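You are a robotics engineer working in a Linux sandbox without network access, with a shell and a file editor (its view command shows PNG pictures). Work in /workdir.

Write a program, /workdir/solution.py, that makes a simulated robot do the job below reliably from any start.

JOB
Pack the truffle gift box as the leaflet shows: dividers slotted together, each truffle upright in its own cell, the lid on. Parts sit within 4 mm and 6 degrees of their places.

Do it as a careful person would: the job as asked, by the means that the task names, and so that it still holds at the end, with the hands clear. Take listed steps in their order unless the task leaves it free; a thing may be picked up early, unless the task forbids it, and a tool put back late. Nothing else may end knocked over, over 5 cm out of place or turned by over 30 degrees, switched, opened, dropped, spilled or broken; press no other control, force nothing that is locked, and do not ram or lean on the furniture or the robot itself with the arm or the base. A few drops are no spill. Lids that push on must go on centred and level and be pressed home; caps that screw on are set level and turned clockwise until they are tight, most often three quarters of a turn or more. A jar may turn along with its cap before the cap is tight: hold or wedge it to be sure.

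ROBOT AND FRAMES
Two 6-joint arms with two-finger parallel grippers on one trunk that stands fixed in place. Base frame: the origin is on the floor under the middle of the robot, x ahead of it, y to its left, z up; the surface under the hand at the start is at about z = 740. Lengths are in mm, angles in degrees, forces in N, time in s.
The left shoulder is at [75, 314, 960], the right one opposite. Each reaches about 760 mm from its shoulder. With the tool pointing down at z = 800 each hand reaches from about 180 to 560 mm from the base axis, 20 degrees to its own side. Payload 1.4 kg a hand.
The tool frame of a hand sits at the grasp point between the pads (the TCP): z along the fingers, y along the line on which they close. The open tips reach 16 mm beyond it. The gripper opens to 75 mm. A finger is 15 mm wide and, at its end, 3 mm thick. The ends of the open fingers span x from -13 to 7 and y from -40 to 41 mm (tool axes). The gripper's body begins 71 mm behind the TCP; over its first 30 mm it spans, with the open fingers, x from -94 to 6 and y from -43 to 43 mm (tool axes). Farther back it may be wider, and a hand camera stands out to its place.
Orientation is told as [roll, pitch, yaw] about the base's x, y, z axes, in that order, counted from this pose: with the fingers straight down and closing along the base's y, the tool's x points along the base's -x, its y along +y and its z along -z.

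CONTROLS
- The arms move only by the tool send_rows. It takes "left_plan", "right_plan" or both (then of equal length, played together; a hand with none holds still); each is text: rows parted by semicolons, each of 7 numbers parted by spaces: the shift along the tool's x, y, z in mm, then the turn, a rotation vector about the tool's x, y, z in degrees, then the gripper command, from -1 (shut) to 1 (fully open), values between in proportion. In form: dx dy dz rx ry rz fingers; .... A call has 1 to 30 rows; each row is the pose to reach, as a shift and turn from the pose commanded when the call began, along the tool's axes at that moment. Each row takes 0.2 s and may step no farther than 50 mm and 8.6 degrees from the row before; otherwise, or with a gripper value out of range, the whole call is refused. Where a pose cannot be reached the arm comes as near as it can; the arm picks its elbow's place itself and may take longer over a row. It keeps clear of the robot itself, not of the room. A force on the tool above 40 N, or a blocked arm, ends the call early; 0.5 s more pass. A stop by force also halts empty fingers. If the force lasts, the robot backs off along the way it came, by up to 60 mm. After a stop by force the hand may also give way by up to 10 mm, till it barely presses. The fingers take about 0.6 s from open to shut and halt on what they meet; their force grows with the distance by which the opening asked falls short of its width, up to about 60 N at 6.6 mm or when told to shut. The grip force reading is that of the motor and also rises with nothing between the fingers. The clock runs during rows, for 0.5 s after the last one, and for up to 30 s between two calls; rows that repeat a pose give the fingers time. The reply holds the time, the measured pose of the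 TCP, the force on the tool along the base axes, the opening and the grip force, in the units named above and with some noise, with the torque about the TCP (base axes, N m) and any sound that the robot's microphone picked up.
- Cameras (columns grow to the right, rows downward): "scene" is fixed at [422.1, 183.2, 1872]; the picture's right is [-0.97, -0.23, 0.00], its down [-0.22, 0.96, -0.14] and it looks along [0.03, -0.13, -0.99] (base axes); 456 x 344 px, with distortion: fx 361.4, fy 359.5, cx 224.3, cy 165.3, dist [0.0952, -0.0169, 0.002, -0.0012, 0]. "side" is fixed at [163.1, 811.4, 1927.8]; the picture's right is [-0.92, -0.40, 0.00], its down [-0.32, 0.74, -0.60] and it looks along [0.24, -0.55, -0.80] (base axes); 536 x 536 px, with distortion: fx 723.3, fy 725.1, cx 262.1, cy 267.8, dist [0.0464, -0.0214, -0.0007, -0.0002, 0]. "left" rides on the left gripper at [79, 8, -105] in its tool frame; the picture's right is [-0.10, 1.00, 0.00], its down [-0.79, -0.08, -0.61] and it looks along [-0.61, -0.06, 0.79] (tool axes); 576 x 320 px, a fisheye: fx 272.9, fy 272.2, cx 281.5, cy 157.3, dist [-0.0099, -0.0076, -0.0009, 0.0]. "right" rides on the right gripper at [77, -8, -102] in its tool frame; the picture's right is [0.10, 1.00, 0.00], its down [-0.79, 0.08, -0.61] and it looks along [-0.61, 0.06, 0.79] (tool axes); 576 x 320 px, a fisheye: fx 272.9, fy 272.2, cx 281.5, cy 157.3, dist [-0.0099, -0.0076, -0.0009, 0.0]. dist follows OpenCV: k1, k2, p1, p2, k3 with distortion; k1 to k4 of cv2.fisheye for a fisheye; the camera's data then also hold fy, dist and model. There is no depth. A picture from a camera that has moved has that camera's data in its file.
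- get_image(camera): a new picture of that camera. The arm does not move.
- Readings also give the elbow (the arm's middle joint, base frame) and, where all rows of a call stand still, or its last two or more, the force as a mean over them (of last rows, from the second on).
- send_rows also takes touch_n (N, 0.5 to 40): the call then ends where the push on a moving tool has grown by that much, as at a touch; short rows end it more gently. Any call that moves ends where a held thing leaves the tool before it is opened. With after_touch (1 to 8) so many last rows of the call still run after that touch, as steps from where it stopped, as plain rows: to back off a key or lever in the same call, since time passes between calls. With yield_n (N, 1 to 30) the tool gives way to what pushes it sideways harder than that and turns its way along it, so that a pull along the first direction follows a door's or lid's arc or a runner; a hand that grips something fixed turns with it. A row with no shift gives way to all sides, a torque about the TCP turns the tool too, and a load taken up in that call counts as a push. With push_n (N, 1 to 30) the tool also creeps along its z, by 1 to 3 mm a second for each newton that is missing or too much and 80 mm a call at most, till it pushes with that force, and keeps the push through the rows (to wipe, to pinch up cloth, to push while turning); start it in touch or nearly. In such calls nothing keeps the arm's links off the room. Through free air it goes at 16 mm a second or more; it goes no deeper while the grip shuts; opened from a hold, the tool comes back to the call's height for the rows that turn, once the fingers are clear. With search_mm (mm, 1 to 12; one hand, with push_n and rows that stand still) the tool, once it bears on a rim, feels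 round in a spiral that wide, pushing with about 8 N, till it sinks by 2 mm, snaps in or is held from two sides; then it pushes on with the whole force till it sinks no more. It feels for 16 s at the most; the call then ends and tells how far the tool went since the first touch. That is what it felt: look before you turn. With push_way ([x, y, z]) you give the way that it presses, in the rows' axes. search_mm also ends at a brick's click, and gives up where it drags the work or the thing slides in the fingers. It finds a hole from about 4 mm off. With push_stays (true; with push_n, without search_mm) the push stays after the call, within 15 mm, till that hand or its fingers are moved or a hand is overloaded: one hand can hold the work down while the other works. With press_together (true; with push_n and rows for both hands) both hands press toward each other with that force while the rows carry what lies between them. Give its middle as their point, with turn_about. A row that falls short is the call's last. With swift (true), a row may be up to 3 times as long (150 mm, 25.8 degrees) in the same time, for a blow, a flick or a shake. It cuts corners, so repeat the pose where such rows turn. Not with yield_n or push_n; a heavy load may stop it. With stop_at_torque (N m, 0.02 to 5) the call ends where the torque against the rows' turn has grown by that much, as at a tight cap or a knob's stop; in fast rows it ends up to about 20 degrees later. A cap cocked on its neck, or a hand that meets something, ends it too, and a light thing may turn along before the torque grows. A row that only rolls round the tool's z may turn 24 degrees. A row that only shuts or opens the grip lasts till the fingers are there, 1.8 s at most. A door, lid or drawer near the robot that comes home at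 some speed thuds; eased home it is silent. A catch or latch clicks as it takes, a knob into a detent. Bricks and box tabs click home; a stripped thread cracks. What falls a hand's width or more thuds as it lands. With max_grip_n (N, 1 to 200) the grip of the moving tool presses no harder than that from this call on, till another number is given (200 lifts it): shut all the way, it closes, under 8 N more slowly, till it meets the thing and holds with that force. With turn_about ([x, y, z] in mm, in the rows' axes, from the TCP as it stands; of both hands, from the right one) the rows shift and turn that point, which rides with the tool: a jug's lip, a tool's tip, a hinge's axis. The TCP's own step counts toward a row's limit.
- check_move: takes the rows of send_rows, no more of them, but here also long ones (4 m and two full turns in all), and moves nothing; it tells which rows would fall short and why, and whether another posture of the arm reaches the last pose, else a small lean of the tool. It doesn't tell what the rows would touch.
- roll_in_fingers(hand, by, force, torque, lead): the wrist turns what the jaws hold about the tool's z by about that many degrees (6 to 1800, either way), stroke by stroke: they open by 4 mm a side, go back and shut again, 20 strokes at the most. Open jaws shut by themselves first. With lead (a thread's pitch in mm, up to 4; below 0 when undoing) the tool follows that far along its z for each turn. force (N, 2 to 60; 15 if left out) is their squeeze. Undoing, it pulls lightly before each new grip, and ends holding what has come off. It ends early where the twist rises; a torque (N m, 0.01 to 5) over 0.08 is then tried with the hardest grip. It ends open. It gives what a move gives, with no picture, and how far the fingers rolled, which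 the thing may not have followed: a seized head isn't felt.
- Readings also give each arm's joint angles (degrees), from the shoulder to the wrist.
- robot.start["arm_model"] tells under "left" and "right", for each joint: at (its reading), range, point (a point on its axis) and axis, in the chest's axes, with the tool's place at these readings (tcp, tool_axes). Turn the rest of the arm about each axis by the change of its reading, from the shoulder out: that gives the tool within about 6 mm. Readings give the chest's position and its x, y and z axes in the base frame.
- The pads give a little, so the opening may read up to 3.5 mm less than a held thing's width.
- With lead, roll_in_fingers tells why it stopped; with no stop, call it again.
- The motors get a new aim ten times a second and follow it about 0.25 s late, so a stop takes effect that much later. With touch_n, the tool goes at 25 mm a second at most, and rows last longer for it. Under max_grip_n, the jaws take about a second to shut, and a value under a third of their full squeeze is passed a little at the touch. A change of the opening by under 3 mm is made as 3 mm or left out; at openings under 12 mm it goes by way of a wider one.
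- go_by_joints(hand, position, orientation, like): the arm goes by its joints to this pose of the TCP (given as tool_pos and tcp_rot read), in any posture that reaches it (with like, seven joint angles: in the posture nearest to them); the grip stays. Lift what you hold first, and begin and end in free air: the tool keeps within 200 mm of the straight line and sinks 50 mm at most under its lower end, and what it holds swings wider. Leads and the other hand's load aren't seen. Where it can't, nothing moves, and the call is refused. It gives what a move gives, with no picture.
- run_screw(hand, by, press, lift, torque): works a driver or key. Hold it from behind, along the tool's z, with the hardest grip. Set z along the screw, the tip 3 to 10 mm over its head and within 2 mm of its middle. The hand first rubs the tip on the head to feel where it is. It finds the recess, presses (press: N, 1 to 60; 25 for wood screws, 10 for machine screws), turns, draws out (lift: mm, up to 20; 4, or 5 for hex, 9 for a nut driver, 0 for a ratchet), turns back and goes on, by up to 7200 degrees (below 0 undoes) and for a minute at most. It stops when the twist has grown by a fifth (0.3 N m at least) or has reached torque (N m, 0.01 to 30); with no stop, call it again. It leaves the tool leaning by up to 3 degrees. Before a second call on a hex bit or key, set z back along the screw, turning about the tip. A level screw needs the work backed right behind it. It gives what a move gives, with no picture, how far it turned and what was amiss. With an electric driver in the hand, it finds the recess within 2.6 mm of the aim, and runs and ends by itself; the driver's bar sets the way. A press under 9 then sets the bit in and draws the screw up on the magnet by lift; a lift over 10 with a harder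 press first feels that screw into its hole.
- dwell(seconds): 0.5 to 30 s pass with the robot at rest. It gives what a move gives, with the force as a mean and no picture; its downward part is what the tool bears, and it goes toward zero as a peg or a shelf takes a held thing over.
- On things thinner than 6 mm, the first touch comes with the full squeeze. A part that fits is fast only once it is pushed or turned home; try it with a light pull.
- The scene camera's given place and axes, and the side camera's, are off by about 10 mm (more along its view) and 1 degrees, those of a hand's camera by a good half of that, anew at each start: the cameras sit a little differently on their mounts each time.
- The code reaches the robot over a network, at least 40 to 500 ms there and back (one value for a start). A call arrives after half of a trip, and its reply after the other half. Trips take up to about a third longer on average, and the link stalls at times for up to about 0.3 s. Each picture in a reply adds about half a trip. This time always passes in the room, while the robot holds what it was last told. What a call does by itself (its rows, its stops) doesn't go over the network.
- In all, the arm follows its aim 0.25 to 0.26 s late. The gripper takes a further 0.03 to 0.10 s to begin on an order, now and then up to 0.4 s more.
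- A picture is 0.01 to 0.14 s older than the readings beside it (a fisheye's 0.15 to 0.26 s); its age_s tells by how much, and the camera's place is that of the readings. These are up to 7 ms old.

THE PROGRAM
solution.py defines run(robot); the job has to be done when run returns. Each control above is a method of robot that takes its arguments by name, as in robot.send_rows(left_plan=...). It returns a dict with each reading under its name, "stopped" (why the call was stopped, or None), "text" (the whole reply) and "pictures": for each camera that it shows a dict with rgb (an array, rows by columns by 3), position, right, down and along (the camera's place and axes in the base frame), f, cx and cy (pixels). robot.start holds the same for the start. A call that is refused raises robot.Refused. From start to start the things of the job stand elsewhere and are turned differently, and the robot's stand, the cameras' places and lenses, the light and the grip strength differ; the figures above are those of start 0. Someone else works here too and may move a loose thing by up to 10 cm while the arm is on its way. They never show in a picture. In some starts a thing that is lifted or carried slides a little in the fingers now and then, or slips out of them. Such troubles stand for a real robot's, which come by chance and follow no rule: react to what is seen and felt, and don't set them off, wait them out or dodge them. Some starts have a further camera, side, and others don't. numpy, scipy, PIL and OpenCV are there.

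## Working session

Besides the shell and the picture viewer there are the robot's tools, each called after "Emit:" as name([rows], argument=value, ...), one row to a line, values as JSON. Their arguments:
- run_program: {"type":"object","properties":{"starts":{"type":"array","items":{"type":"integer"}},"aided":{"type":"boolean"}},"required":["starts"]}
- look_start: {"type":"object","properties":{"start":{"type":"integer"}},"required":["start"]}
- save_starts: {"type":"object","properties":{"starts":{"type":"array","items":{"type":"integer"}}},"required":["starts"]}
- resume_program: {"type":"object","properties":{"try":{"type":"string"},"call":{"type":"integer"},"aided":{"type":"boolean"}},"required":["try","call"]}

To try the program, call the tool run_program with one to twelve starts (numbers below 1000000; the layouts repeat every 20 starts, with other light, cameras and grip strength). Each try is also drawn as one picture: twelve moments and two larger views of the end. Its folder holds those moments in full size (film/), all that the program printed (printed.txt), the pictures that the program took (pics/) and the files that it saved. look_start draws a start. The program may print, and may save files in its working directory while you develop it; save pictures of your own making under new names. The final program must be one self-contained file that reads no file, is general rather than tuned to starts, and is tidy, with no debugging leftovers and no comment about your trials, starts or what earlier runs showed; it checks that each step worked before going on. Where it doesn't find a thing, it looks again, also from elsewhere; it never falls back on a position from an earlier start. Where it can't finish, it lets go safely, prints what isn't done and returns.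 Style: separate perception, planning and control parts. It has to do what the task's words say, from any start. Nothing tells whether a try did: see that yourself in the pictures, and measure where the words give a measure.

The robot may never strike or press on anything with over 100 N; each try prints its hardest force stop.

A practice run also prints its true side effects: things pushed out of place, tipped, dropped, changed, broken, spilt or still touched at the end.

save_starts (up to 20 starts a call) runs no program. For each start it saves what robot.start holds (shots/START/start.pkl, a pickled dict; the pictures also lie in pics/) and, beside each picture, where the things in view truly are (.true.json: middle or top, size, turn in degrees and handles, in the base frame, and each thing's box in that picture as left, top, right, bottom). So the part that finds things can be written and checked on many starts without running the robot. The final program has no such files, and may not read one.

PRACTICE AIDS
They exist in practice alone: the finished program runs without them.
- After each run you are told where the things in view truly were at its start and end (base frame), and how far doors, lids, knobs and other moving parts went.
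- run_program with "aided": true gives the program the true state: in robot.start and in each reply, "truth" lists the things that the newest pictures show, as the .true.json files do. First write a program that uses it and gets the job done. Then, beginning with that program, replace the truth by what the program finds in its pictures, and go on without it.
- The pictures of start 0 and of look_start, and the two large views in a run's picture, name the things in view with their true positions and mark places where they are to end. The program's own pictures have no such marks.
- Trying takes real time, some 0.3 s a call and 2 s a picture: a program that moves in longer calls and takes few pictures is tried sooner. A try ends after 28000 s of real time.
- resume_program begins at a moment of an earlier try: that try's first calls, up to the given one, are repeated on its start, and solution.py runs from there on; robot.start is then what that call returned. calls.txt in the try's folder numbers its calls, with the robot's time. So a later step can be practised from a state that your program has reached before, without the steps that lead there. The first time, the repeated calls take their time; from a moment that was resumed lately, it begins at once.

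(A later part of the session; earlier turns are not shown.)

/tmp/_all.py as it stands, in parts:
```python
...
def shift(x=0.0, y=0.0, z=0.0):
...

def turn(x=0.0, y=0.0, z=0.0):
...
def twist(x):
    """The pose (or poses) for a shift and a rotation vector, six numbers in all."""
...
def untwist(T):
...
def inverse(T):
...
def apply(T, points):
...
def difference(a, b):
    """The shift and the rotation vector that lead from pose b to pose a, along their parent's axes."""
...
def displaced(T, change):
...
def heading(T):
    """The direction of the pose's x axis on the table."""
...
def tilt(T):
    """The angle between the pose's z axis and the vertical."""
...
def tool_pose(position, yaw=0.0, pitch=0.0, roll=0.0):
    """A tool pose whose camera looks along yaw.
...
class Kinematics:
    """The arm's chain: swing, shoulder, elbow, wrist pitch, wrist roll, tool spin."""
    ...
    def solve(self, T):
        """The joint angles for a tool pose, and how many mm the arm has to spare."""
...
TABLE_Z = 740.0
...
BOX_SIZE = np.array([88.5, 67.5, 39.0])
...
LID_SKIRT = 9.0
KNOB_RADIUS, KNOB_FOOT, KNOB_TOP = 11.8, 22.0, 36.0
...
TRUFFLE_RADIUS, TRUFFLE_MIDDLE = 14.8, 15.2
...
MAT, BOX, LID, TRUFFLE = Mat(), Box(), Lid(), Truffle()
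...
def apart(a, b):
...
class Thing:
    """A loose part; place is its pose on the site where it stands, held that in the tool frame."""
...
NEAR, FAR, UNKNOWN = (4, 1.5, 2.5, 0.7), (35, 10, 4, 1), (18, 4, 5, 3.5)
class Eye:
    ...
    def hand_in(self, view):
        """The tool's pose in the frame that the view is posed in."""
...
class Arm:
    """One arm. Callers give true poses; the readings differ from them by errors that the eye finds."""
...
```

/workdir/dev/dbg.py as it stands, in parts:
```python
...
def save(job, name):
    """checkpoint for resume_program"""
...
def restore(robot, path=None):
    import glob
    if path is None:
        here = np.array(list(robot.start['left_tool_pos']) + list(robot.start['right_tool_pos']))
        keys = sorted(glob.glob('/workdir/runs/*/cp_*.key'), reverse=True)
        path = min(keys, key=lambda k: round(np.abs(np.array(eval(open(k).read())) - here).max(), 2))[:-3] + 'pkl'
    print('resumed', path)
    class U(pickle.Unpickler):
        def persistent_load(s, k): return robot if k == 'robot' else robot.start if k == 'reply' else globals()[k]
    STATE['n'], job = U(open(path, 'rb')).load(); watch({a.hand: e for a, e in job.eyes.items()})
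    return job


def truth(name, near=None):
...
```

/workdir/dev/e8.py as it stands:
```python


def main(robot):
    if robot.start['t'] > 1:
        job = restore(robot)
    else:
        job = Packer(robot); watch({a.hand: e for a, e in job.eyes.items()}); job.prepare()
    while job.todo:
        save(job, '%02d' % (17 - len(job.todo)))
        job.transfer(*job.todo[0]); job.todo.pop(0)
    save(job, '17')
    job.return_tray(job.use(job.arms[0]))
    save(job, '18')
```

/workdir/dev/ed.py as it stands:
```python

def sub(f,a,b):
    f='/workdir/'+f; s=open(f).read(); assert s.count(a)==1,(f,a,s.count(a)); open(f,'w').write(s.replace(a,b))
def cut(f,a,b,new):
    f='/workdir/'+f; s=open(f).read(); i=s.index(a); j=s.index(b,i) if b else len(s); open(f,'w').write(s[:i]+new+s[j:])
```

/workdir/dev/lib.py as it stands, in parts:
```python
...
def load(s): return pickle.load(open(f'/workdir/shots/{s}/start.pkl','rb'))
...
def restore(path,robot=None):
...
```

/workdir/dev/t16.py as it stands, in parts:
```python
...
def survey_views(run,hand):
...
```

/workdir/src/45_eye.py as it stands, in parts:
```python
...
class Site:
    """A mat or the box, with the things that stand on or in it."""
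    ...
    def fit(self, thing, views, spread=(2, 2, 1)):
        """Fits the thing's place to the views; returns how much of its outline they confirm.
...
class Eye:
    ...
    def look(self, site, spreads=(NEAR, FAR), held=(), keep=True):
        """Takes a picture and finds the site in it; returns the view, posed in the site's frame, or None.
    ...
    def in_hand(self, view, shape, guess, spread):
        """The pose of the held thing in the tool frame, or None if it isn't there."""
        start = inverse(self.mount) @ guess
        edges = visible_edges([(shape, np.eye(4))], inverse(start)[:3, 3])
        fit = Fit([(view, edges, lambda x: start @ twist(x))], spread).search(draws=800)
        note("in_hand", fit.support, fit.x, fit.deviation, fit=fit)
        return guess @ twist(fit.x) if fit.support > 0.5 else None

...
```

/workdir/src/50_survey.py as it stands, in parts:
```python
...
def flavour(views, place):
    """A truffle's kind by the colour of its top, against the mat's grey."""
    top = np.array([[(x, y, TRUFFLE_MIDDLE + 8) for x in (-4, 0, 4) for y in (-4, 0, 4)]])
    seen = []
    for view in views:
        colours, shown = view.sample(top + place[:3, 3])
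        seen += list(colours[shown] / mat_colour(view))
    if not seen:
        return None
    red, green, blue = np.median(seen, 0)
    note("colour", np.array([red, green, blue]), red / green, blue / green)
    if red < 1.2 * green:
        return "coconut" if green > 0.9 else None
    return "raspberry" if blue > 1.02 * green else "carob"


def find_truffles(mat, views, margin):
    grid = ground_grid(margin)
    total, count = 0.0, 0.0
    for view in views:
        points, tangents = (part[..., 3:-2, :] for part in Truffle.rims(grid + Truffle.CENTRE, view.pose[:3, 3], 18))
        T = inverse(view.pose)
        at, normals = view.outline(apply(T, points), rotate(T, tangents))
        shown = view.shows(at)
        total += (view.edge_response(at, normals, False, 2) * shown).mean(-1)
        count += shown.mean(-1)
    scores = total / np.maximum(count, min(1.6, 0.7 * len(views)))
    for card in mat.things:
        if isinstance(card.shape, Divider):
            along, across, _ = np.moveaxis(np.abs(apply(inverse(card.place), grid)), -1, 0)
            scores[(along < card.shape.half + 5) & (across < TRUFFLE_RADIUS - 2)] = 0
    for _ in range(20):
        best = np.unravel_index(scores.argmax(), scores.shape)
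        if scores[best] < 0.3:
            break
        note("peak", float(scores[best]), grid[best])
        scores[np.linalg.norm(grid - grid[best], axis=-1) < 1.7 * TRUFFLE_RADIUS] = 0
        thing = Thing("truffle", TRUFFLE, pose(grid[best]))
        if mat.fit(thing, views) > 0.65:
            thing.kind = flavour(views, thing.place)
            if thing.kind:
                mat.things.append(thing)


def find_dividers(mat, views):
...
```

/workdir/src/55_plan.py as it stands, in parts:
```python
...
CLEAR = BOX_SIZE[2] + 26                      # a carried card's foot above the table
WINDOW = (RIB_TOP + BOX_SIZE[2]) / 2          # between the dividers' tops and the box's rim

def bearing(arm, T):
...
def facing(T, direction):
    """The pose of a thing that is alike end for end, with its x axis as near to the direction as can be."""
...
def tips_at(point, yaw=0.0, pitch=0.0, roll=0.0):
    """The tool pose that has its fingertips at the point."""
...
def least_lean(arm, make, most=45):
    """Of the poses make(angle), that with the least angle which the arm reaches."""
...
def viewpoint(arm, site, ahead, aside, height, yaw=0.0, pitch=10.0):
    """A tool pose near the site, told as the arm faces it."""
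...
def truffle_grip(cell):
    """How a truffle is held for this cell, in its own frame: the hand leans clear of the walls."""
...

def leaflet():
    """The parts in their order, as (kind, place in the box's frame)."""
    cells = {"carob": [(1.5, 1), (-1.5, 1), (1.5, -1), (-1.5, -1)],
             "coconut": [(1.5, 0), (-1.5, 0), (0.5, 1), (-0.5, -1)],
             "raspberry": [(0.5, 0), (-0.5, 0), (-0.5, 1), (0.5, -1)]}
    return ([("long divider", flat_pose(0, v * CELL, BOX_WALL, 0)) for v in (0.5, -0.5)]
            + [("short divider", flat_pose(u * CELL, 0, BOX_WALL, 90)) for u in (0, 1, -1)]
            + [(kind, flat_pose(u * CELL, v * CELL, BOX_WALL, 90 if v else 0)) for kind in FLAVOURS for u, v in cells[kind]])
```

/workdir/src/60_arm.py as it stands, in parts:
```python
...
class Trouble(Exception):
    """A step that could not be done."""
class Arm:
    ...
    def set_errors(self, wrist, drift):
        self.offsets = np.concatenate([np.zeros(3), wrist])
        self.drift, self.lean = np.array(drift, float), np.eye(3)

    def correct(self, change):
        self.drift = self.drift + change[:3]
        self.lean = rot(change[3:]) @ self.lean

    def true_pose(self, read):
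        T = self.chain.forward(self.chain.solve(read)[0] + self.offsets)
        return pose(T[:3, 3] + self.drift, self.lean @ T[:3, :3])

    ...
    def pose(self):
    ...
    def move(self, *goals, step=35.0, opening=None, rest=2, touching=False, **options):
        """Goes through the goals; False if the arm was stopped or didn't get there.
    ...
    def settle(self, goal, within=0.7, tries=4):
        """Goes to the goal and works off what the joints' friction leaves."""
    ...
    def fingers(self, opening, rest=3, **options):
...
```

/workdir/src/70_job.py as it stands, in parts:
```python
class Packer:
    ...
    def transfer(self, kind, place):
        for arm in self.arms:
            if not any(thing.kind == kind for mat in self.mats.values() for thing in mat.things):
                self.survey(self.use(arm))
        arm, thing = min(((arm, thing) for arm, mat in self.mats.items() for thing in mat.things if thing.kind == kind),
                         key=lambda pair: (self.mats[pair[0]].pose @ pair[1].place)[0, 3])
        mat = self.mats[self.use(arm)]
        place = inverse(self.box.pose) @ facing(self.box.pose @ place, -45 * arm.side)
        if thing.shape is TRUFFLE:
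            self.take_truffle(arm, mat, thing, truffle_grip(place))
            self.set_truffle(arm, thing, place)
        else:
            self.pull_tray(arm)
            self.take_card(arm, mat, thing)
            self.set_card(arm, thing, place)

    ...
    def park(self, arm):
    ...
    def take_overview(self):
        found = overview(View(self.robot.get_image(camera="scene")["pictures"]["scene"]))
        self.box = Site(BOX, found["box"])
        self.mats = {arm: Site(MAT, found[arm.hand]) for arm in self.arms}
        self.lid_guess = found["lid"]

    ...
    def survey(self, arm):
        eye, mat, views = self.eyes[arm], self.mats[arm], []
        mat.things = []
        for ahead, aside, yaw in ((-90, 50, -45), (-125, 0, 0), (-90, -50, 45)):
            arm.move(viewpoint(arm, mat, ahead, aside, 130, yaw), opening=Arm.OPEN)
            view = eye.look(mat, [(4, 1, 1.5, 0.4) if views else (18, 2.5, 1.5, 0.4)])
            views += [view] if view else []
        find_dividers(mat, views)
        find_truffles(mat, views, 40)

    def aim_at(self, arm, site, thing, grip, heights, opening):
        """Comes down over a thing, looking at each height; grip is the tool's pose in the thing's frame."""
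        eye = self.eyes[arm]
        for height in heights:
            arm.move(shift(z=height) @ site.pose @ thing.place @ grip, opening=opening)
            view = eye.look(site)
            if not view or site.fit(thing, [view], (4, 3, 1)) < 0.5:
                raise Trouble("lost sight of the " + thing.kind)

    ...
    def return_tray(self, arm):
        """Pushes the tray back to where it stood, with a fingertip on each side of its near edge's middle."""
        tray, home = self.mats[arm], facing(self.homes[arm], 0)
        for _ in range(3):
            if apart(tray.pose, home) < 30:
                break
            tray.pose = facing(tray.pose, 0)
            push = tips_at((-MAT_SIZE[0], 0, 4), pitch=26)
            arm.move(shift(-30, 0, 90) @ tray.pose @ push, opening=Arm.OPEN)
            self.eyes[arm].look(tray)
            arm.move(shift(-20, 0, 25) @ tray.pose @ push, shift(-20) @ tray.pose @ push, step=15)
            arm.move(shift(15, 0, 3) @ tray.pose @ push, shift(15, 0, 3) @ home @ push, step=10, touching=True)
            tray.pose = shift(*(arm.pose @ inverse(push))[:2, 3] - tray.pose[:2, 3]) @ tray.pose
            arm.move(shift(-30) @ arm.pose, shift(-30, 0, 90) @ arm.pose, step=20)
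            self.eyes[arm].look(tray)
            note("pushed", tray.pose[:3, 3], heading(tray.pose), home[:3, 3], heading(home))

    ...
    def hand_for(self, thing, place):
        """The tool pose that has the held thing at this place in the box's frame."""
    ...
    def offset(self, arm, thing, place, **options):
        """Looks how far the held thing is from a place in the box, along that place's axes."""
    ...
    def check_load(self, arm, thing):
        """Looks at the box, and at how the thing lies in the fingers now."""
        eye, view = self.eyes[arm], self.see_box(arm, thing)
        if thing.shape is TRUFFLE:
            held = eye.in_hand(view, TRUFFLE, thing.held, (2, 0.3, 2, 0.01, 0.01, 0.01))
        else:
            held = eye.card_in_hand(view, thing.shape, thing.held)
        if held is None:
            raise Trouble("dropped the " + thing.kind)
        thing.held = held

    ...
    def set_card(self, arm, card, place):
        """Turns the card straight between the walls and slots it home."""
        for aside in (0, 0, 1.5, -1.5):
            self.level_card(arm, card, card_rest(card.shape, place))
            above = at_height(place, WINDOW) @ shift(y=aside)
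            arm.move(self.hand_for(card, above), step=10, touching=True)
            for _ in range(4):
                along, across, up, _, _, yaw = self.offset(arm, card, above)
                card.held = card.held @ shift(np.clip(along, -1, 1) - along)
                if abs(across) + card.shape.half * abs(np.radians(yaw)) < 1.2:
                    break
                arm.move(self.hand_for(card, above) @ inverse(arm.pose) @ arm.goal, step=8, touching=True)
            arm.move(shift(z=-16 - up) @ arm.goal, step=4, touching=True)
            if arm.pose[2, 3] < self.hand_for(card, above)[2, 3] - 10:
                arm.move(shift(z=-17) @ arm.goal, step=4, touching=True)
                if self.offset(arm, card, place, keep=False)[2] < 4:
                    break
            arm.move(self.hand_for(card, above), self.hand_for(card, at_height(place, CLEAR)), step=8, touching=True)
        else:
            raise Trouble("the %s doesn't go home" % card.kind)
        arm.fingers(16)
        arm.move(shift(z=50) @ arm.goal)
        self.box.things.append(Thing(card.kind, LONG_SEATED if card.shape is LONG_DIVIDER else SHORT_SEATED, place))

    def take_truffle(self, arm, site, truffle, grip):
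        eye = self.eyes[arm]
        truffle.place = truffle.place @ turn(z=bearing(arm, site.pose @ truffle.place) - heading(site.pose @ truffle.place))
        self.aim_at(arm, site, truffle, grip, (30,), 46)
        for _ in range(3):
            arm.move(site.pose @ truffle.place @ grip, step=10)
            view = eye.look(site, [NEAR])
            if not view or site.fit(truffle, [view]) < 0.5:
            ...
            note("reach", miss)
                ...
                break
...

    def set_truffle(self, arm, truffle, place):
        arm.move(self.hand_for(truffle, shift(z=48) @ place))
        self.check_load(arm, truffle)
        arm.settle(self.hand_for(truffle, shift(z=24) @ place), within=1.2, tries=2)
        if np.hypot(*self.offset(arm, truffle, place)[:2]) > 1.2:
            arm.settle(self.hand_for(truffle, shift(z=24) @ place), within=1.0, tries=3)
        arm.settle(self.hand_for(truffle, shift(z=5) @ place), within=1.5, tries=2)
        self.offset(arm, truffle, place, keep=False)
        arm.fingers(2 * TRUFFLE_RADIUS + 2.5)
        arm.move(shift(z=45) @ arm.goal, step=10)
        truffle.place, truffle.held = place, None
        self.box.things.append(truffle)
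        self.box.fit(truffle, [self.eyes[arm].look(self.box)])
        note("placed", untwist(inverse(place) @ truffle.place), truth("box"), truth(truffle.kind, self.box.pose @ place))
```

View /tmp/a.png

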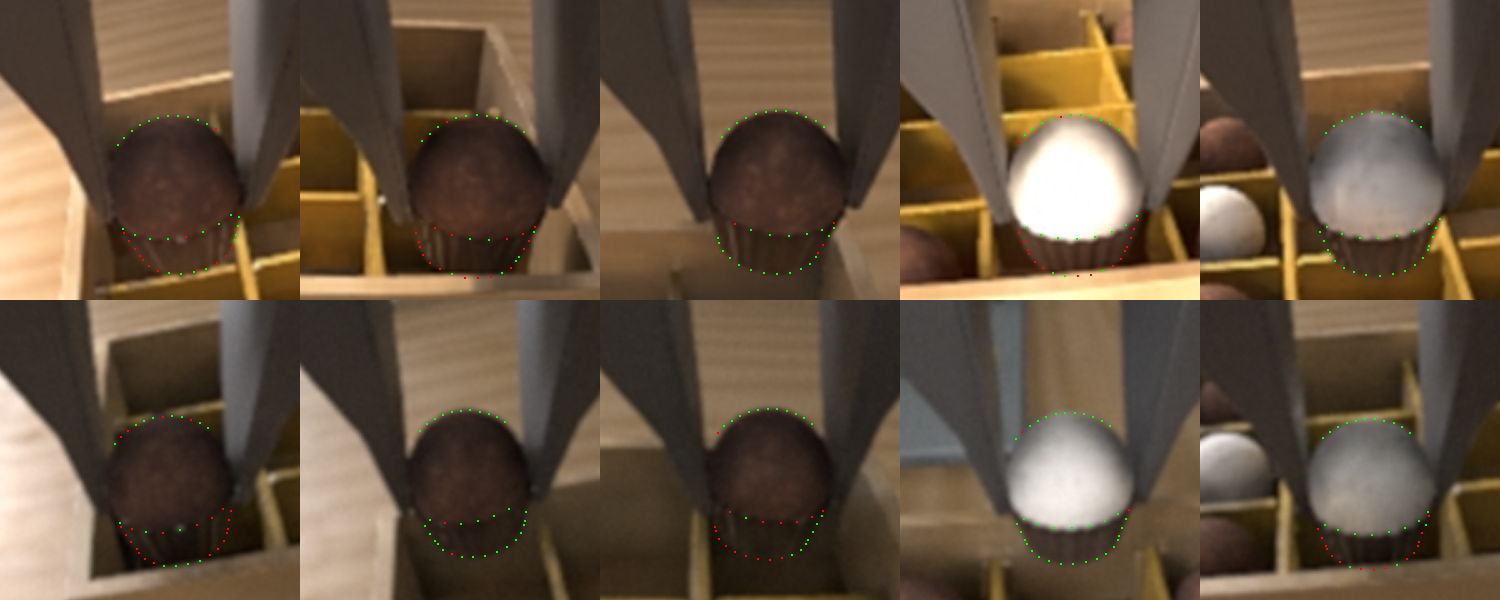

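```bash
cd /workdir; cat > /tmp/p.py <<'EOF'
exec(open('dev/ed.py').read())
sub('src/60_arm.py','''        self.drift, self.lean = np.array(drift, float), np.eye(3)
''','''        self.drift, self.lean = np.array(drift, float), np.eye(3)
        self.site, self.corrections = None, {}

    def attend(self, site):
        """The errors differ with the posture, so each site keeps its own corrections."""
        self.corrections[self.site] = self.drift, self.lean
        self.site = site
        self.drift, self.lean = self.corrections.get(site, (self.drift, self.lean))
''')
sub('src/45_eye.py','return guess @ twist(fit.x) if fit.support > 0.5 else None','return guess @ twist(fit.x) if fit.support > 0.45 else None')
J='src/70_job.py'
sub(J,'''        self.lid_guess = found["lid"]''','''        self.lid = Site(LID, found["lid"])''')
sub(J,'''        mat.things = []
''','''        mat.things = []
        arm.attend(mat)
''')
sub(J,'''        eye = self.eyes[arm]
        for height in heights:''','''        eye = self.eyes[arm]
        arm.attend(site)
        for height in heights:''')
sub(J,'''        for aside in (0, 0, 1.5, -1.5):
''','''        arm.attend(self.box)
        for aside in (0, 0, 1.5, -1.5):
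''')
sub(J,'''        for _ in range(3):
            if apart(tray.pose, home) < 30:''','''        arm.attend(tray)
        for _ in range(3):
            if apart(tray.pose, home) < 30:''')
sub(J,'''            held = eye.in_hand(view, TRUFFLE, thing.held, (2, 0.3, 2, 0.01, 0.01, 0.01))
''','''            held = eye.in_hand(view, TRUFFLE, thing.held, (2, 0.3, 2, 0.01, 0.01, 0.01))
            held = thing.held if held is None and arm.opening > 20 else held
''')
sub(J,'''        truffle.place = truffle.place @ turn(z=bearing(arm, site.pose @ truffle.place) - heading(site.pose @ truffle.place))
        self.aim_at(arm, site, truffle, grip, (30,), 46)
''','''        if site is not self.box:
            truffle.place = truffle.place @ turn(z=bearing(arm, site.pose @ truffle.place) - heading(site.pose @ truffle.place))
        self.aim_at(arm, site, truffle, grip, (30,), IN_CELL if site is self.box else 46)
''')
sub('src/55_plan.py','WINDOW =','IN_CELL = 2 * TRUFFLE_RADIUS + 2.5             # an opening that frees a truffle and still fits a cell\nWINDOW =')
cut(J,'    def set_truffle',None,'''    def set_truffle(self, arm, truffle, place):
        """Lowers the truffle into its cell; returns how far from the cell's middle it came to stand."""
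        arm.attend(self.box)
        arm.move(self.hand_for(truffle, shift(z=48) @ place))
        self.check_load(arm, truffle)
        for aside in (0, 0, 1.5, -1.5):
            above, down = (self.hand_for(truffle, place @ shift(0, aside, z)) for z in (24, 4))
            arm.settle(above, within=1.2, tries=2)
            miss = self.offset(arm, truffle, place @ shift(y=aside))
            above, down = (self.hand_for(truffle, place @ shift(0, aside, z)) for z in (24, 4))
            if np.hypot(*miss[:2]) > 1.2:
                arm.settle(above, within=1.0, tries=3)
            arm.move(down, step=10, touching=True)
            if arm.pose[2, 3] < down[2, 3] + 5:
                break
        else:
            raise Trouble("the %s doesn't go into its cell" % truffle.kind)
        if np.hypot(*difference(arm.pose, down)[:2]) > 1.5:
            arm.move(displaced(down, 0.7 * difference(down, arm.pose) * (1, 1, 0, 0, 0, 0)), touching=True)
        arm.fingers(IN_CELL)
        arm.move(shift(z=45) @ arm.goal, step=10)
        truffle.place, truffle.held = place, None
        self.box.things.append(truffle)
        self.box.fit(truffle, [self.eyes[arm].look(self.box)], (3, 3, 1))
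        note("placed", untwist(inverse(place) @ truffle.place), truth("box"), truth(truffle.kind, self.box.pose @ place))
        return apart(place, truffle.place)
''')
sub(J,'''            self.take_truffle(arm, mat, thing, truffle_grip(place))
            self.set_truffle(arm, thing, place)
''','''            for site in (mat, self.box, self.box):
                self.take_truffle(arm, site, thing, truffle_grip(place))
                if self.set_truffle(arm, thing, place) < 2.8:
                    break
''')
sub('src/50_survey.py','''    return "raspberry" if blue > 1.02 * green else "carob"''','''    return "raspberry" if blue > 1.02 * green else "carob" if blue > 0.55 * green else None''')
EOF
python /tmp/p.py; grep -h colour runs/022*/notes.txt runs/018*/notes.txt | awk '{printf "%.2f/%.2f ", $(NF-1), $NF}'; cat > dev/t21.py <<'EOF'
exec(open('dev/t16.py').read().split("if __name__")[0])
out=[]
def note(tag,*a,fit=None):
    if tag=='peak': out.append([round(a[0],2)])
    if tag=='fit' and a[0]=='truffle': out[-1].append(round(float(a[1]),2))
for r in sys.argv[1:]:
    out.clear();views=survey_views(r,'left');mat=Site(MAT,np.eye(4));find_dividers(mat,views);find_truffles(mat,views,40)
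    print(r,''.join(sorted(t.kind[:2] for t in mat.things)),' '.join('%s/%s'%tuple(o) for o in out))
EOF
python dev/t21.py 022_start8 022_start13
```

```text
1.36/0.84 1.36/0.84 1.35/0.85 1.35/0.85 1.82/1.22 1.83/1.22 1.88/1.22 1.00/0.98 1.83/1.21 1.00/0.97 0.99/0.98 0.99/0.99 1.30/0.43 1.35/0.83 1.33/0.82 1.34/0.82 1.35/0.81 1.68/1.17 1.75/1.20 0.90/1.02 0.91/1.00 1.75/1.21 0.90/1.03 1.67/1.20 0.90/1.03 0.97/1.01 1.24/0.42 1.24/0.45 1.36/0.85 1.36/0.84 1.35/0.85 1.34/0.85 1.80/1.22 1.81/1.22 1.88/1.22 1.84/1.22 0.99/0.96 0.99/0.96 0.99/0.97 0.99/0.99 1.27/0.40 1.25/0.48 1.34/0.83 1.34/0.85 1.35/0.81 1.35/0.81 1.70/1.17 0.91/1.01 1.68/1.20 0.91/1.02 1.76/1.21 0.91/1.04 1.73/1.20 0.91/1.03 1.21/0.42 1.22/0.46 022_start8 cacacacacocococololorararara 0.8/0.9 0.74/0.88 0.71/0.84 0.7/0.87 0.69/0.97 0.67/0.94 0.66/0.9 0.66/0.93 0.62/0.9 0.62/0.91 0.57/0.83 0.5/0.84 0.35/0.24 0.35/0.27 0.33/0.35 0.32/0.53 0.32/0.43 0.3/0.39
022_start13 cacacacacocococololorararara 0.72/0.84 0.71/0.76 0.7/0.75 0.68/0.67 0.65/0.92 0.63/0.79 0.61/0.9 0.58/0.82 0.57/0.92 0.56/0.82 0.56/0.83 0.41/0.8 0.41/0.58 0.34/0.25 0.33/0.23 0.32/0.51 0.32/0.35 0.32/0.34 0.31/0.47 0.3/0.35
```

```bash
cd /workdir; cat > /tmp/p.py <<'EOF'
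exec(open('dev/ed.py').read())
sub('src/50_survey.py','blue > 0.55 * green','blue > 0.63 * green')
sub('src/50_survey.py','mat.fit(thing, views) > 0.65','mat.fit(thing, views) > 0.55')
sub('src/55_plan.py','def leaflet','''def knob_grip(lid, pitch):
    return lid @ tips_at((0, 0, (KNOB_FOOT + KNOB_TOP) / 2), -90, pitch) @ shift(z=9)


def leaflet''')
open('src/70_job.py','a').write('''
    def watch_box(self, arm):
        """Sets this hand beside the box, where its camera sees what the other hand does there."""
        self.park(arm)
        arm.attend(self.box)
        x, y = self.box.pose[:2, 3]
        arm.move(tool_pose((x - 10, y + 185 * arm.side, TABLE_Z + 115), -32 * arm.side, 16), opening=Arm.OPEN)
        if not self.eyes[arm].look(self.box):
            raise Trouble("lost sight of the box")

    def take_lid(self, arm):
        eye, site = self.eyes[arm], self.lid
        site.pose = facing(site.pose, 90)
        arm.attend(site)
        arm.move(viewpoint(arm, site, -90, 0, 110, pitch=20), opening=48)
        if not eye.look(site, (UNKNOWN, FAR)):
            raise Trouble("the lid isn't where it was")
        grip = inverse(site.pose) @ least_lean(arm, lambda pitch: knob_grip(site.pose, pitch))
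        arm.move(shift(z=35) @ site.pose @ grip)
        if not eye.look(site):
            raise Trouble("lost sight of the lid")
        arm.settle(site.pose @ grip, within=1.5)
        view = eye.look(site, [NEAR], keep=False)
        held = inverse(eye.hand_in(view) if view else grip)
        note("knob", difference(inverse(held), grip), grip[:3, 3], tilt(grip))
        lid = Thing("lid", LID, None)
        lid.held = shift(y=-apply(held, (0, 0, KNOB_FOOT))[1]) @ held
        arm.fingers(0, rest=6, max_grip_n=45)
        arm.move(shift(z=70) @ arm.goal, step=15)
        return lid

    def see_lid(self, watcher, guess, spread=(2, 2, 2, 1, 1, 1)):
        """The lid's pose in the box's frame."""
        eye = self.eyes[watcher]
        view = eye.look(self.box, [(2, 0.7, 0.3, 0.1), NEAR], held=[(LID, inverse(watcher.pose) @ self.box.pose @ guess)])
        if not view:
            raise Trouble("lost sight of the box")
        hand = eye.hand_in(view)
        seen = eye.in_hand(view, LID, inverse(hand) @ guess, spread)
        if seen is None:
            raise Trouble("lost sight of the lid")
        note("lid", untwist(hand @ seen), truth("box"), truth("lid"))
        return hand @ seen

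    def set_lid(self, arm, watcher, lid):
        arm.attend(self.box)
        seat = inverse(self.box.pose) @ facing(self.box.pose @ shift(z=BOX_SIZE[2] - LID_SKIRT), 90)
        arm.move(self.hand_for(lid, shift(z=50) @ seat), self.hand_for(lid, shift(z=25) @ seat))
        seen = self.see_lid(watcher, shift(z=25) @ seat, (6, 6, 6, 2, 2, 2))

        def go(target, **options):
            before = arm.pose
            arm.settle(self.box.pose @ target @ inverse(self.box.pose @ seen) @ before, **options)
            return self.see_lid(watcher, inverse(self.box.pose) @ arm.pose @ inverse(before) @ self.box.pose @ seen)

        for _ in range(4):
            seen = go(shift(z=LID_SKIRT + 4) @ seat, within=0.5)
            miss = untwist(inverse(seat) @ seen)
            if np.abs(miss[:2]).max() + 1.5 * abs(miss[5]) < 0.8:
                break
        arm.move(shift(z=-LID_SKIRT - 8) @ arm.goal, step=3, touching=True)
        seen = self.see_lid(watcher, seat @ shift(z=4), (2, 2, 4, 2, 2, 1))
        arm.move(shift(z=-10) @ arm.goal, step=3, touching=True)
        seen = self.see_lid(watcher, seen, (2, 2, 4, 2, 2, 1))
''')
open('dev/e8.py','a').write('''    left, right = job.arms
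    job.watch_box(left); job.working = right
    lid = job.take_lid(right); job.held = lid
    save(job, '19')
    job.set_lid(right, left, lid)
''')
EOF
python /tmp/p.py; sh dev/mk.sh e8; grep checkp runs/022_start*/notes.txt | grep -E " 05 | 12 "; grep -n "job.transfer" -B3 -A3 dev/e8.py; sed -i 's/^    return job$/    for a in job.arms:\n        if not hasattr(a, "site"): a.site, a.corrections = None, {}\n    if not hasattr(job, "lid"): job.lid = Site(LID, job.lid_guess)\n    for t in job.box.things: t.shape = LONG_SEATED if t.shape is LONG_DIVIDER else SHORT_SEATED if t.shape is SHORT_DIVIDER else t.shape\n    return job/' dev/dbg.py; sh dev/mk.sh e8
```

```text
runs/022_start13/notes.txt: 193  441 checkpoint 05 call 193
runs/022_start13/notes.txt: 319  710 checkpoint 12 call 319
runs/022_start8/notes.txt: 205  478 checkpoint 05 call 205
runs/022_start8/notes.txt: 338  773 checkpoint 12 call 338
7-        job = Packer(robot); watch({a.hand: e for a, e in job.eyes.items()}); job.prepare()
8-    while job.todo:
9-        save(job, '%02d' % (17 - len(job.todo)))
10:        job.transfer(*job.todo[0]); job.todo.pop(0)
11-    save(job, '17')
12-    job.return_tray(job.use(job.arms[0]))
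13-    save(job, '18')
```

Emit:
resume_program(try="022_start13", call=319, aided=true)

```text
start 13: the program ran to its end; ended at 679 s after 152 calls; force stops 0; side effects: gift lid is still touched; picture: runs/023_start13/film.png
truly, at the start (base frame, mm): gift box middle [558.0, 17.0, 759.0], turned -55.0 degrees; long divider middle [658.0, 350.0, 759.0], turned -90.0 degrees; long divider middle [698.0, 350.0, 759.0], turned -90.0 degrees; short divider middle [448.0, -275.0, 759.0], turned -90.0 degrees; short divider middle [483.0, -275.0, 759.0], turned -90.0 degrees; short divider middle [518.0, -275.0, 759.0], turned -90.0 degrees; carob truffle middle [468.0, 437.0, 763.0], turned -90.0 degrees; carob truffle middle [468.0, 379.0, 763.0], turned -90.0 degrees; carob truffle middle [468.0, 321.0, 763.0], turned -90.0 degrees; carob truffle middle [468.0, 263.0, 763.0], turned -90.0 degrees; coconut truffle middle [528.0, 437.0, 763.0], turned -90.0 degrees; coconut truffle middle [528.0, 379.0, 763.0], turned -90.0 degrees; coconut truffle middle [528.0, 321.0, 763.0], turned -90.0 degrees; coconut truffle middle [528.0, 263.0, 763.0], turned -90.0 degrees; raspberry truffle middle [588.0, 437.0, 763.0], turned -90.0 degrees; raspberry truffle middle [588.0, 379.0, 763.0], turned -90.0 degrees
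truly, at the end (base frame, mm): gift box middle [411.0, 19.0, 759.0], turned -88.0 degrees; long divider middle [390.0, 18.0, 756.0], turned -88.0 degrees; long divider middle [432.0, 20.0, 756.0], turned -88.0 degrees; short divider middle [411.0, 19.0, 756.0], turned -179.0 degrees; short divider middle [410.0, 61.0, 756.0], turned -176.0 degrees; short divider middle [413.0, -24.0, 756.0], turned -178.0 degrees; carob truffle middle [456.0, -43.0, 760.0], turned -116.0 degrees; carob truffle middle [451.0, 83.0, 760.0], turned -105.0 degrees; carob truffle middle [375.0, -43.0, 760.0], turned -93.0 degrees; carob truffle middle [369.0, 80.0, 760.0], turned -82.0 degrees; coconut truffle middle [453.0, 0.0, 760.0], turned -112.0 degrees; coconut truffle middle [366.0, 39.0, 760.0], turned -102.0 degrees; coconut truffle middle [413.0, -44.0, 760.0], turned 177.0 degrees; coconut truffle middle [409.0, 81.0, 760.0], turned -174.0 degrees; raspberry truffle middle [450.0, 43.0, 760.0], turned -107.0 degrees; raspberry truffle middle [369.0, -3.0, 760.0], turned -100.0 degrees
resumed /workdir/runs/022_start13/cp_12.pkl
```

```bash
cd /workdir; grep -E "placed|pushed|knob| lid |checkp" runs/023_start13/notes.txt | cut -c1-170; awk '$1>=440' runs/023_start13/notes.txt | grep -E "move|locate|in_hand" | cut -c1-140;  python dev/mont.py /tmp/a.png 0.7 2 $(ls runs/023_start13/fit_*.jpg | tail -6 | sed -n '1p;2p;6p') $(ls runs/023_start13/fit_4[45]*locate.jpg | sed -n '4p')
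```

```text
 319  563 checkpoint 12 call 319
 338  601 placed [-0.85  0.72  0.    0.    0.    0.  ] [(411, 19, 759, -88, 0)] [(453, 0, 760, -112, 0)]
 338  601 checkpoint 13 call 338
 356  638 placed [-0.87  0.5   0.    0.    0.    0.  ] [(411, 19, 759, -88, 0)] [(463, 372, 763, -93, 0)]
 356  638 checkpoint 14 call 356
 372  673 placed [-2.84  0.31  0.    0.    0.    0.  ] [(411, 19, 759, -88, 0)] [(463, 372, 763, -93, 0)]
 391  716 placed [-2.72 -0.63  0.    0.    0.   -0.  ] [(411, 19, 759, -88, 0)] [(463, 372, 763, -93, 0)]
 391  716 checkpoint 15 call 391
 411  756 placed [-0.66  0.36  0.    0.    0.    0.  ] [(411, 19, 759, -88, 0)] [(369, -3, 760, -100, 0)]
 411  756 checkpoint 16 call 411
 426  790 placed [-1.88  1.61  0.    0.    0.    0.  ] [(411, 19, 759, -88, 0)] [(450, 42, 760, -107, 0)]
 426  790 checkpoint 17 call 426
 432  800 pushed [490.05 269.4  740.  ] 2.67 [586.   344.72 740.  ] -0.23
 438  811 pushed [449.19 321.63 740.  ] -2.37 [586.   344.72 740.  ] -0.23
 444  821 pushed [529.52 254.43 740.  ] 4.59 [586.   344.72 740.  ] -0.23
 444  821 checkpoint 18 call 444
 454  837 knob [ 1.79  0.32 -0.38 -0.11 -0.22  0.1 ] [ 0.    3.29 35.18] 152.00
 456  844 checkpoint 19 call 456
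 458  850 lid [-2.95 -0.26 57.24  0.32  0.77  0.7 ] [(411, 19, 759, -88, 0)] []
 463  857 lid [-0.78 -1.78 42.05  0.25 -0.09 -0.18] [(411, 19, 759, -88, 0)] []
 467  862 lid [ 0.01 -0.43 41.72  0.1  -0.04  0.07] [(411, 19, 759, -88, 0)] []
 469  869 lid [ 0.15  0.21 31.05  0.16 -0.11  0.09] [(411, 19, 759, -88, 0)] []
 471  875 lid [-0.17  0.34 30.7   0.15 -0.12 -0.08] [(411, 19, 759, -88, 0)] []
 440  815 locate left Mat 0.58 [17.16 22.11 -0.31 -1.06 -0.13 -0.44]
 441  817 move left [276.45 343.38 801.16] [-9.01 -7.27 42.8   0.06  0.38 -0.08] [-0.4 -1.7  1.8] 74.90 None
 442  818 move left [276.35 343.48 801.16] [-163.36   -1.64   39.62    0.09    0.73   -2.55] [-1.4 -1.3  2.2] 74.90 None
 443  819 move left [251.23 345.39 806.19] [  4.85   1.92 -84.96   0.05  -0.39   0.05] [-1.8 -1.9 -0.2] 74.90 None
 444  821 locate left Mat 0.52 [ 95.39 -76.88   7.28   0.04  -0.84  -0.22]
 445  824 move left [279.56 307.45 869.73] [-0.38 -2.57 -0.31 -0.31  0.13 -0.83] [0.2 1.1 0.3] 74.90 None
 446  826 move left [400.8  195.21 854.92] [-3.22 -0.98 -0.11  0.17  0.41  0.26] [ 3.2 -0.7 -0.1] 74.90 None
 447  827 locate left Box 0.79 [-0.2  -0.9  -0.15  3.79 -0.76 -0.02]
 448  829 move right [ 554.5  -280.29  851.16] [-1.36  1.17  1.16  0.22  0.01  0.03] [-1.3 -0.2  0.9] 47.60 None
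 449  831 locate right Lid 0.92 [-0.7   0.26 -1.26  1.53  0.26 -0.01]
 450  832 move right [ 640.36 -276.98  816.81] [-1.91  1.81 -1.34  0.14  0.21  0.19] [-10.6  -0.1   0.3] 47.60 None
 451  834 locate right Lid 0.94 [ 0.27 -0.89 -0.18 -1.16 -0.1   0.35]
 452  835 move right [ 644.43 -277.9   784.55] [ 1.28  0.63  1.34  0.21 -0.24 -0.04] [-6.6 -0.5  1.4] 47.60 None
 453  836 move right [ 642.84 -277.69  782.71] [-0.32  0.83 -0.46  0.22  0.06 -0.04] [ 1.  -0.2  1.6] 47.60 None
 454  837 locate right Lid 0.90 [-0.98  0.03 -0.13  0.23 -0.04 -0.12]
 455  841 move right [ 643.04 -278.5   782.71] [ 0.04 -0.38 -0.23  0.02  0.03 -0.07] [ 1.  -0.5  0. ] 22.80 None
 456  844 move right [ 642.06 -278.7   847.95] [-0.96 -0.58 -4.93  0.03  0.53 -0.07] [-0.5 -0.4 -2.6] 22.80 None
 457  849 move right [411.3   10.84 830.99] [-0.06 -0.    1.25 -0.25  0.47  0.37] [-0.9 -0.7  0.4] 22.80 None
 458  850 locate left Box 0.83 [ 0.26 -0.01  0.04 -0.04  0.01 -0.  ]
 458  850 in_hand 0.64 [-2.95 -0.26  2.24  0.32  0.77  0.7 ] [0.65 0.26 0.33 0.25 0.15 0.15]
 459  852 move right [410.78  12.55 816.25] [-0.04 -0.83 -0.5  -0.13  0.05 -0.08] [ 0.1 -0.9  0.4] 22.80 None
 460  853 move right [410.57  12.95 816.35] [-0.24 -0.43 -0.4  -0.13  0.05  0.02] [-1.  -2.5  0.4] 22.80 None
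 461  854 move right [410.57  13.05 816.35] [-0.24 -0.33 -0.4  -0.13  0.05  0.02] [-2.5 -1.8 -0.2] 22.80 None
 462  856 move right [411.77  14.05 816.27] [ 0.96  0.67 -0.5  -0.04 -0.05 -0.04] [-3.6 -3.2 -0.6] 22.80 None
 463  857 locate left Box 0.94 [ 0.01  0.07 -0.07 -0.09  0.02  0.01]
 463  857 in_hand 0.60 [-1.39 -0.78 -0.46  0.29 -0.13 -0.13] [0.59 0.24 0.33 0.23 0.15 0.14]
 464  859 move right [409.64  14.87 815.27] [-0.17  0.06 -1.91 -0.    0.15  0.07] [ 3.3  3.4 -1.7] 22.80 None
 465  860 move right [409.64  14.97 815.47] [-0.17  0.16 -1.71 -0.    0.15  0.07] [ 0.4 -0.4 -2.3] 22.80 None
 466  861 move right [409.94  15.17 816.88] [ 0.13  0.36 -0.31  0.09  0.05  0.02] [ 2.6  2.1 -2.4] 22.80 None
 467  862 locate left Box 0.86 [ 0.23  0.22 -0.08 -0.08  0.02  0.  ]
 467  862 in_hand 0.62 [-0.4  -0.32 -0.97  0.05  0.05  0.05] [0.57 0.23 0.32 0.24 0.15 0.13]
 468  867 move right [410.03  14.57 804.79] [ 0.16 -0.42  4.75 -0.04 -0.18 -0.04] [1.2 1.4 7. ] 22.80 None
 469  868 locate left Box 0.85 [ 0.16 -0.45  0.17 -0.03  0.01  0.01]
 469  869 in_hand 0.62 [ 0.15  0.21 -2.95  0.16 -0.11  0.09] [0.58 0.24 0.36 0.24 0.16 0.14]
 470  874 move right [410.51  13.07 802.38] [ 0.66 -1.92 12.35 -0.64 -0.79 -0.26] [-5.3 -2.5 20.3] 22.80 None
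 471  875 locate left Box 0.90 [ 0.29 -0.55  0.15 -0.03  0.    0.01]
 471  875 in_hand 0.61 [-0.32  0.12 -0.35 -0.01 -0.01 -0.17] [0.56 0.22 0.34 0.23 0.15 0.13]
```

View /tmp/a.png

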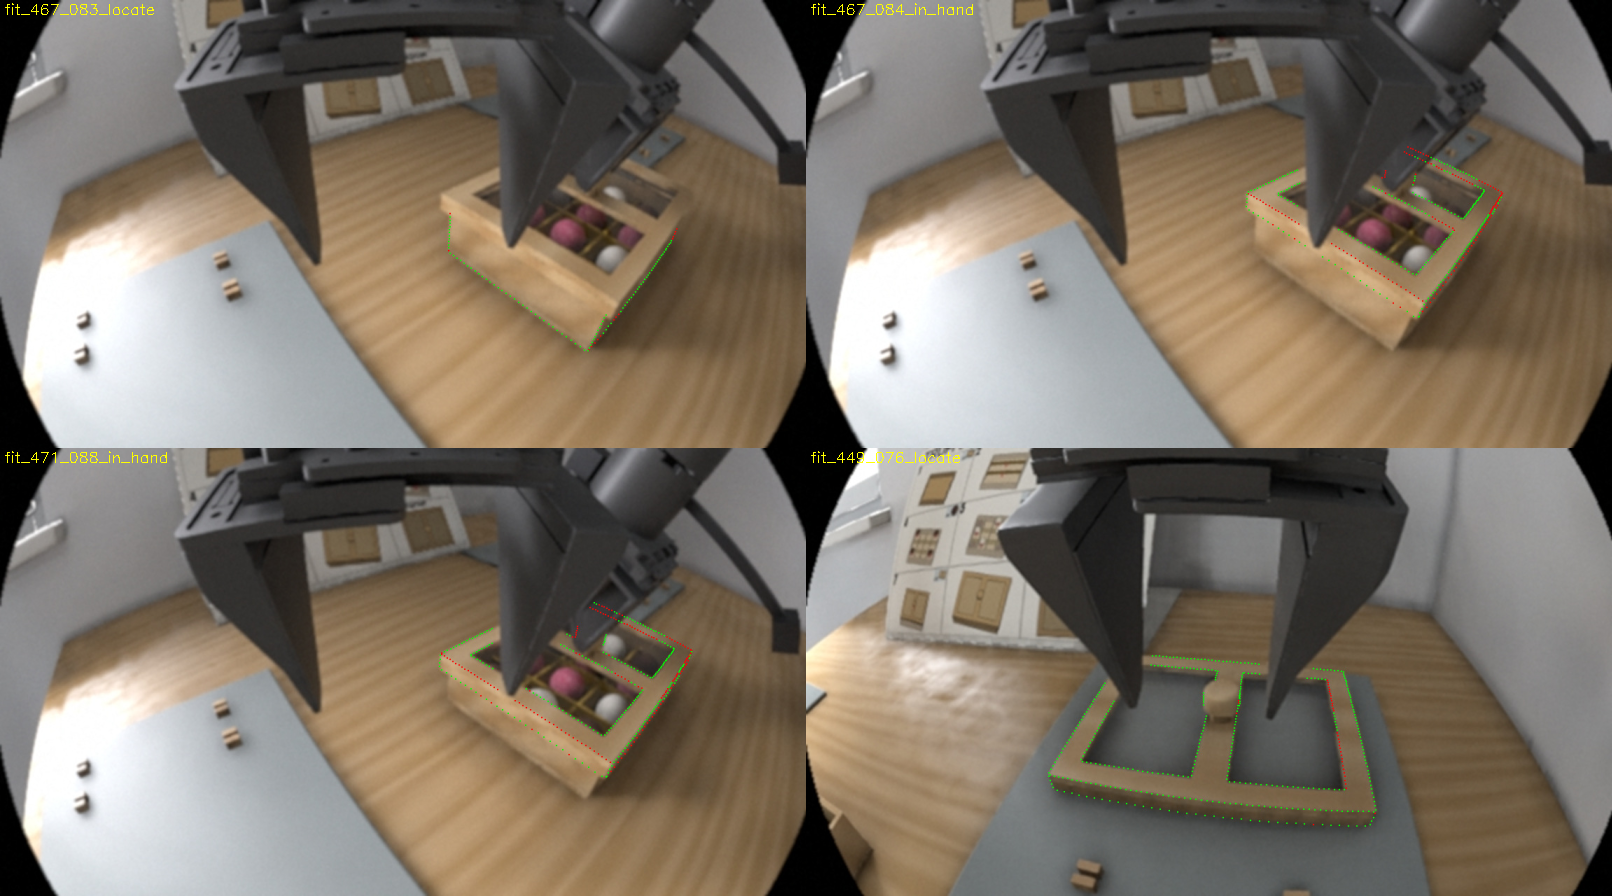

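```bash
cd /workdir; python - <<'EOF'
exec(open('dev/lib.py').read())
k=Kinematics(1)
for x in (250,270,290,310):
    print(x,[(p,k.solve(tips_at((x,340,744),0,p))[0][[1,2,3]].round().tolist()) for p in (0,10,18,26)])
job=restore('runs/023_start13/cp_17.pkl');arm=job.arms[0];print(job.mats[arm].pose[:3,3],arm.offsets,arm.drift)
for e in pickle.load(open('runs/023_start13/log.pkl','rb')):
    if e['n'] in (428,432,434,440,444): print(e['n'],e['read']['left_tool_pos'],e['read']['left_joint angles'],e['read']['left_elbow'])
print(load(0)['arm_model']['left'])
EOF
awk '$1>=427&&$1<=433' runs/023_start13/notes.txt | cut -c1-150
```

```text
250 [(0, [18.0, 129.0, -147.0]), (10, [9.0, 140.0, -159.0]), (18, [4.0, 148.0, -169.0]), (26, [-0.0, 156.0, -181.0])]
270 [(0, [21.0, 125.0, -145.0]), (10, [13.0, 135.0, -158.0]), (18, [7.0, 143.0, -169.0]), (26, [4.0, 152.0, -181.0])]
290 [(0, [24.0, 120.0, -143.0]), (10, [16.0, 130.0, -156.0]), (18, [11.0, 139.0, -167.0]), (26, [7.0, 147.0, -180.0])]
310 [(0, [27.0, 114.0, -141.0]), (10, [19.0, 126.0, -154.0]), (18, [14.0, 134.0, -166.0]), (26, [11.0, 143.0, -179.0])]
[465.61 343.77 740.  ] [ 0.    0.    0.    0.78 -1.96  0.88] [ 6.61  2.62 -2.51]
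428 [270.5, 356.6, 846.3] [-15.9, -18.4, 0.0, 152.8, 20.5, 84.3, -17.5] [-1.0, 283.1, 1209.9]
432 [245.1, 357.1, 809.8] [-18.4, -17.4, 0.0, 162.3, 10.5, 83.4, -20.3] [3.9, 281.0, 1212.0]
434 [296.5, 263.2, 848.7] [13.1, -11.7, 0.0, 147.5, 20.3, 99.3, 12.3] [27.1, 308.1, 1217.9]
440 [252.4, 333.0, 846.9] [-9.4, -25.4, 0.0, 156.5, 23.5, 87.3, -11.8] [-31.9, 285.1, 1199.0]
444 [246.3, 349.8, 807.2] [-15.3, -16.9, 0.0, 162.7, 9.5, 85.0, -17.7] [4.9, 285.2, 1213.0]
{'at': [-42.9, 3.88, 0.0, 104.57, 71.63, 90.3, -42.66], 'range': [[-148.0, 173.0], [-88.0, 118.0], [0.0, 0.0], [2.0, 175.0], [-88.0, 88.0], [2.0, 178.0], [-118.0, 118.0]], 'point': [[60.0, 300.0, -40.9], [74.7, 313.6, 0.0], [74.7, 313.6, 0.0], [87.7, 325.7, 263.4], [271.9, 496.9, 242.8], [300.7, 523.7, 168.8], [271.6, 496.9, 133.5]], 'axis': [[0.0, 0.0, -1.0], [-0.6808, 0.7325, 0.0], [0.0, 0.0, 0.0], [-0.6808, 0.7325, 0.0], [-0.6808, 0.7325, 0.0], [0.7325, 0.6808, -0.0013], [0.0045, -0.003, 1.0]], 'slides': [False, False, False, False, False, False, False], 'tcp': [227.1, 497.2, 2.7], 'tool_axes': [[-1.0, -0.0042, 0.0045], [-0.0042, 1.0, 0.003], [-0.0045, 0.003, -1.0]]}
 427  793 move left [275.48 352.16 849.78] [ 1.47  0.22  1.43  0.01 -0.41  0.52] [ 2.2  1.1 -0.8] 74.90 None
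 428  795 locate left Mat 0.55 [ 1.   -1.83 -0.06 -3.14 -0.4  -0.16]
 429  797 move left [279.34 348.9  803.44] [-5.61 -1.32 45.01 -0.44 -0.11  0.14] [-3.5  0.3  0.8] 74.90 None
 430  798 move left [279.84 349.1  803.84] [-160.06    4.06   42.22   -0.4     0.24   -2.61] [-3.   0.1  0.3] 74.90 None
 431  798 move left [250.32 352.6  810.17] [  0.38   3.52 -83.65   0.35  -0.12  -0.02] [ 3.  -0.6 -1.6] 74.90 None
 432  800 locate left Mat 0.44 [ 52.19 -69.01   5.62  -0.59  -0.86  -0.78]
 432  800 pushed [490.05 269.4  740.  ] 2.67 [586.   344.72 740.  ] -0.23
 433  802 move left [298.91 260.3  847.87] [ 0.53 -1.58 -0.52 -0.12 -0.04 -0.74] [ 0.3 -0.5 -1.8] 74.90 None
```

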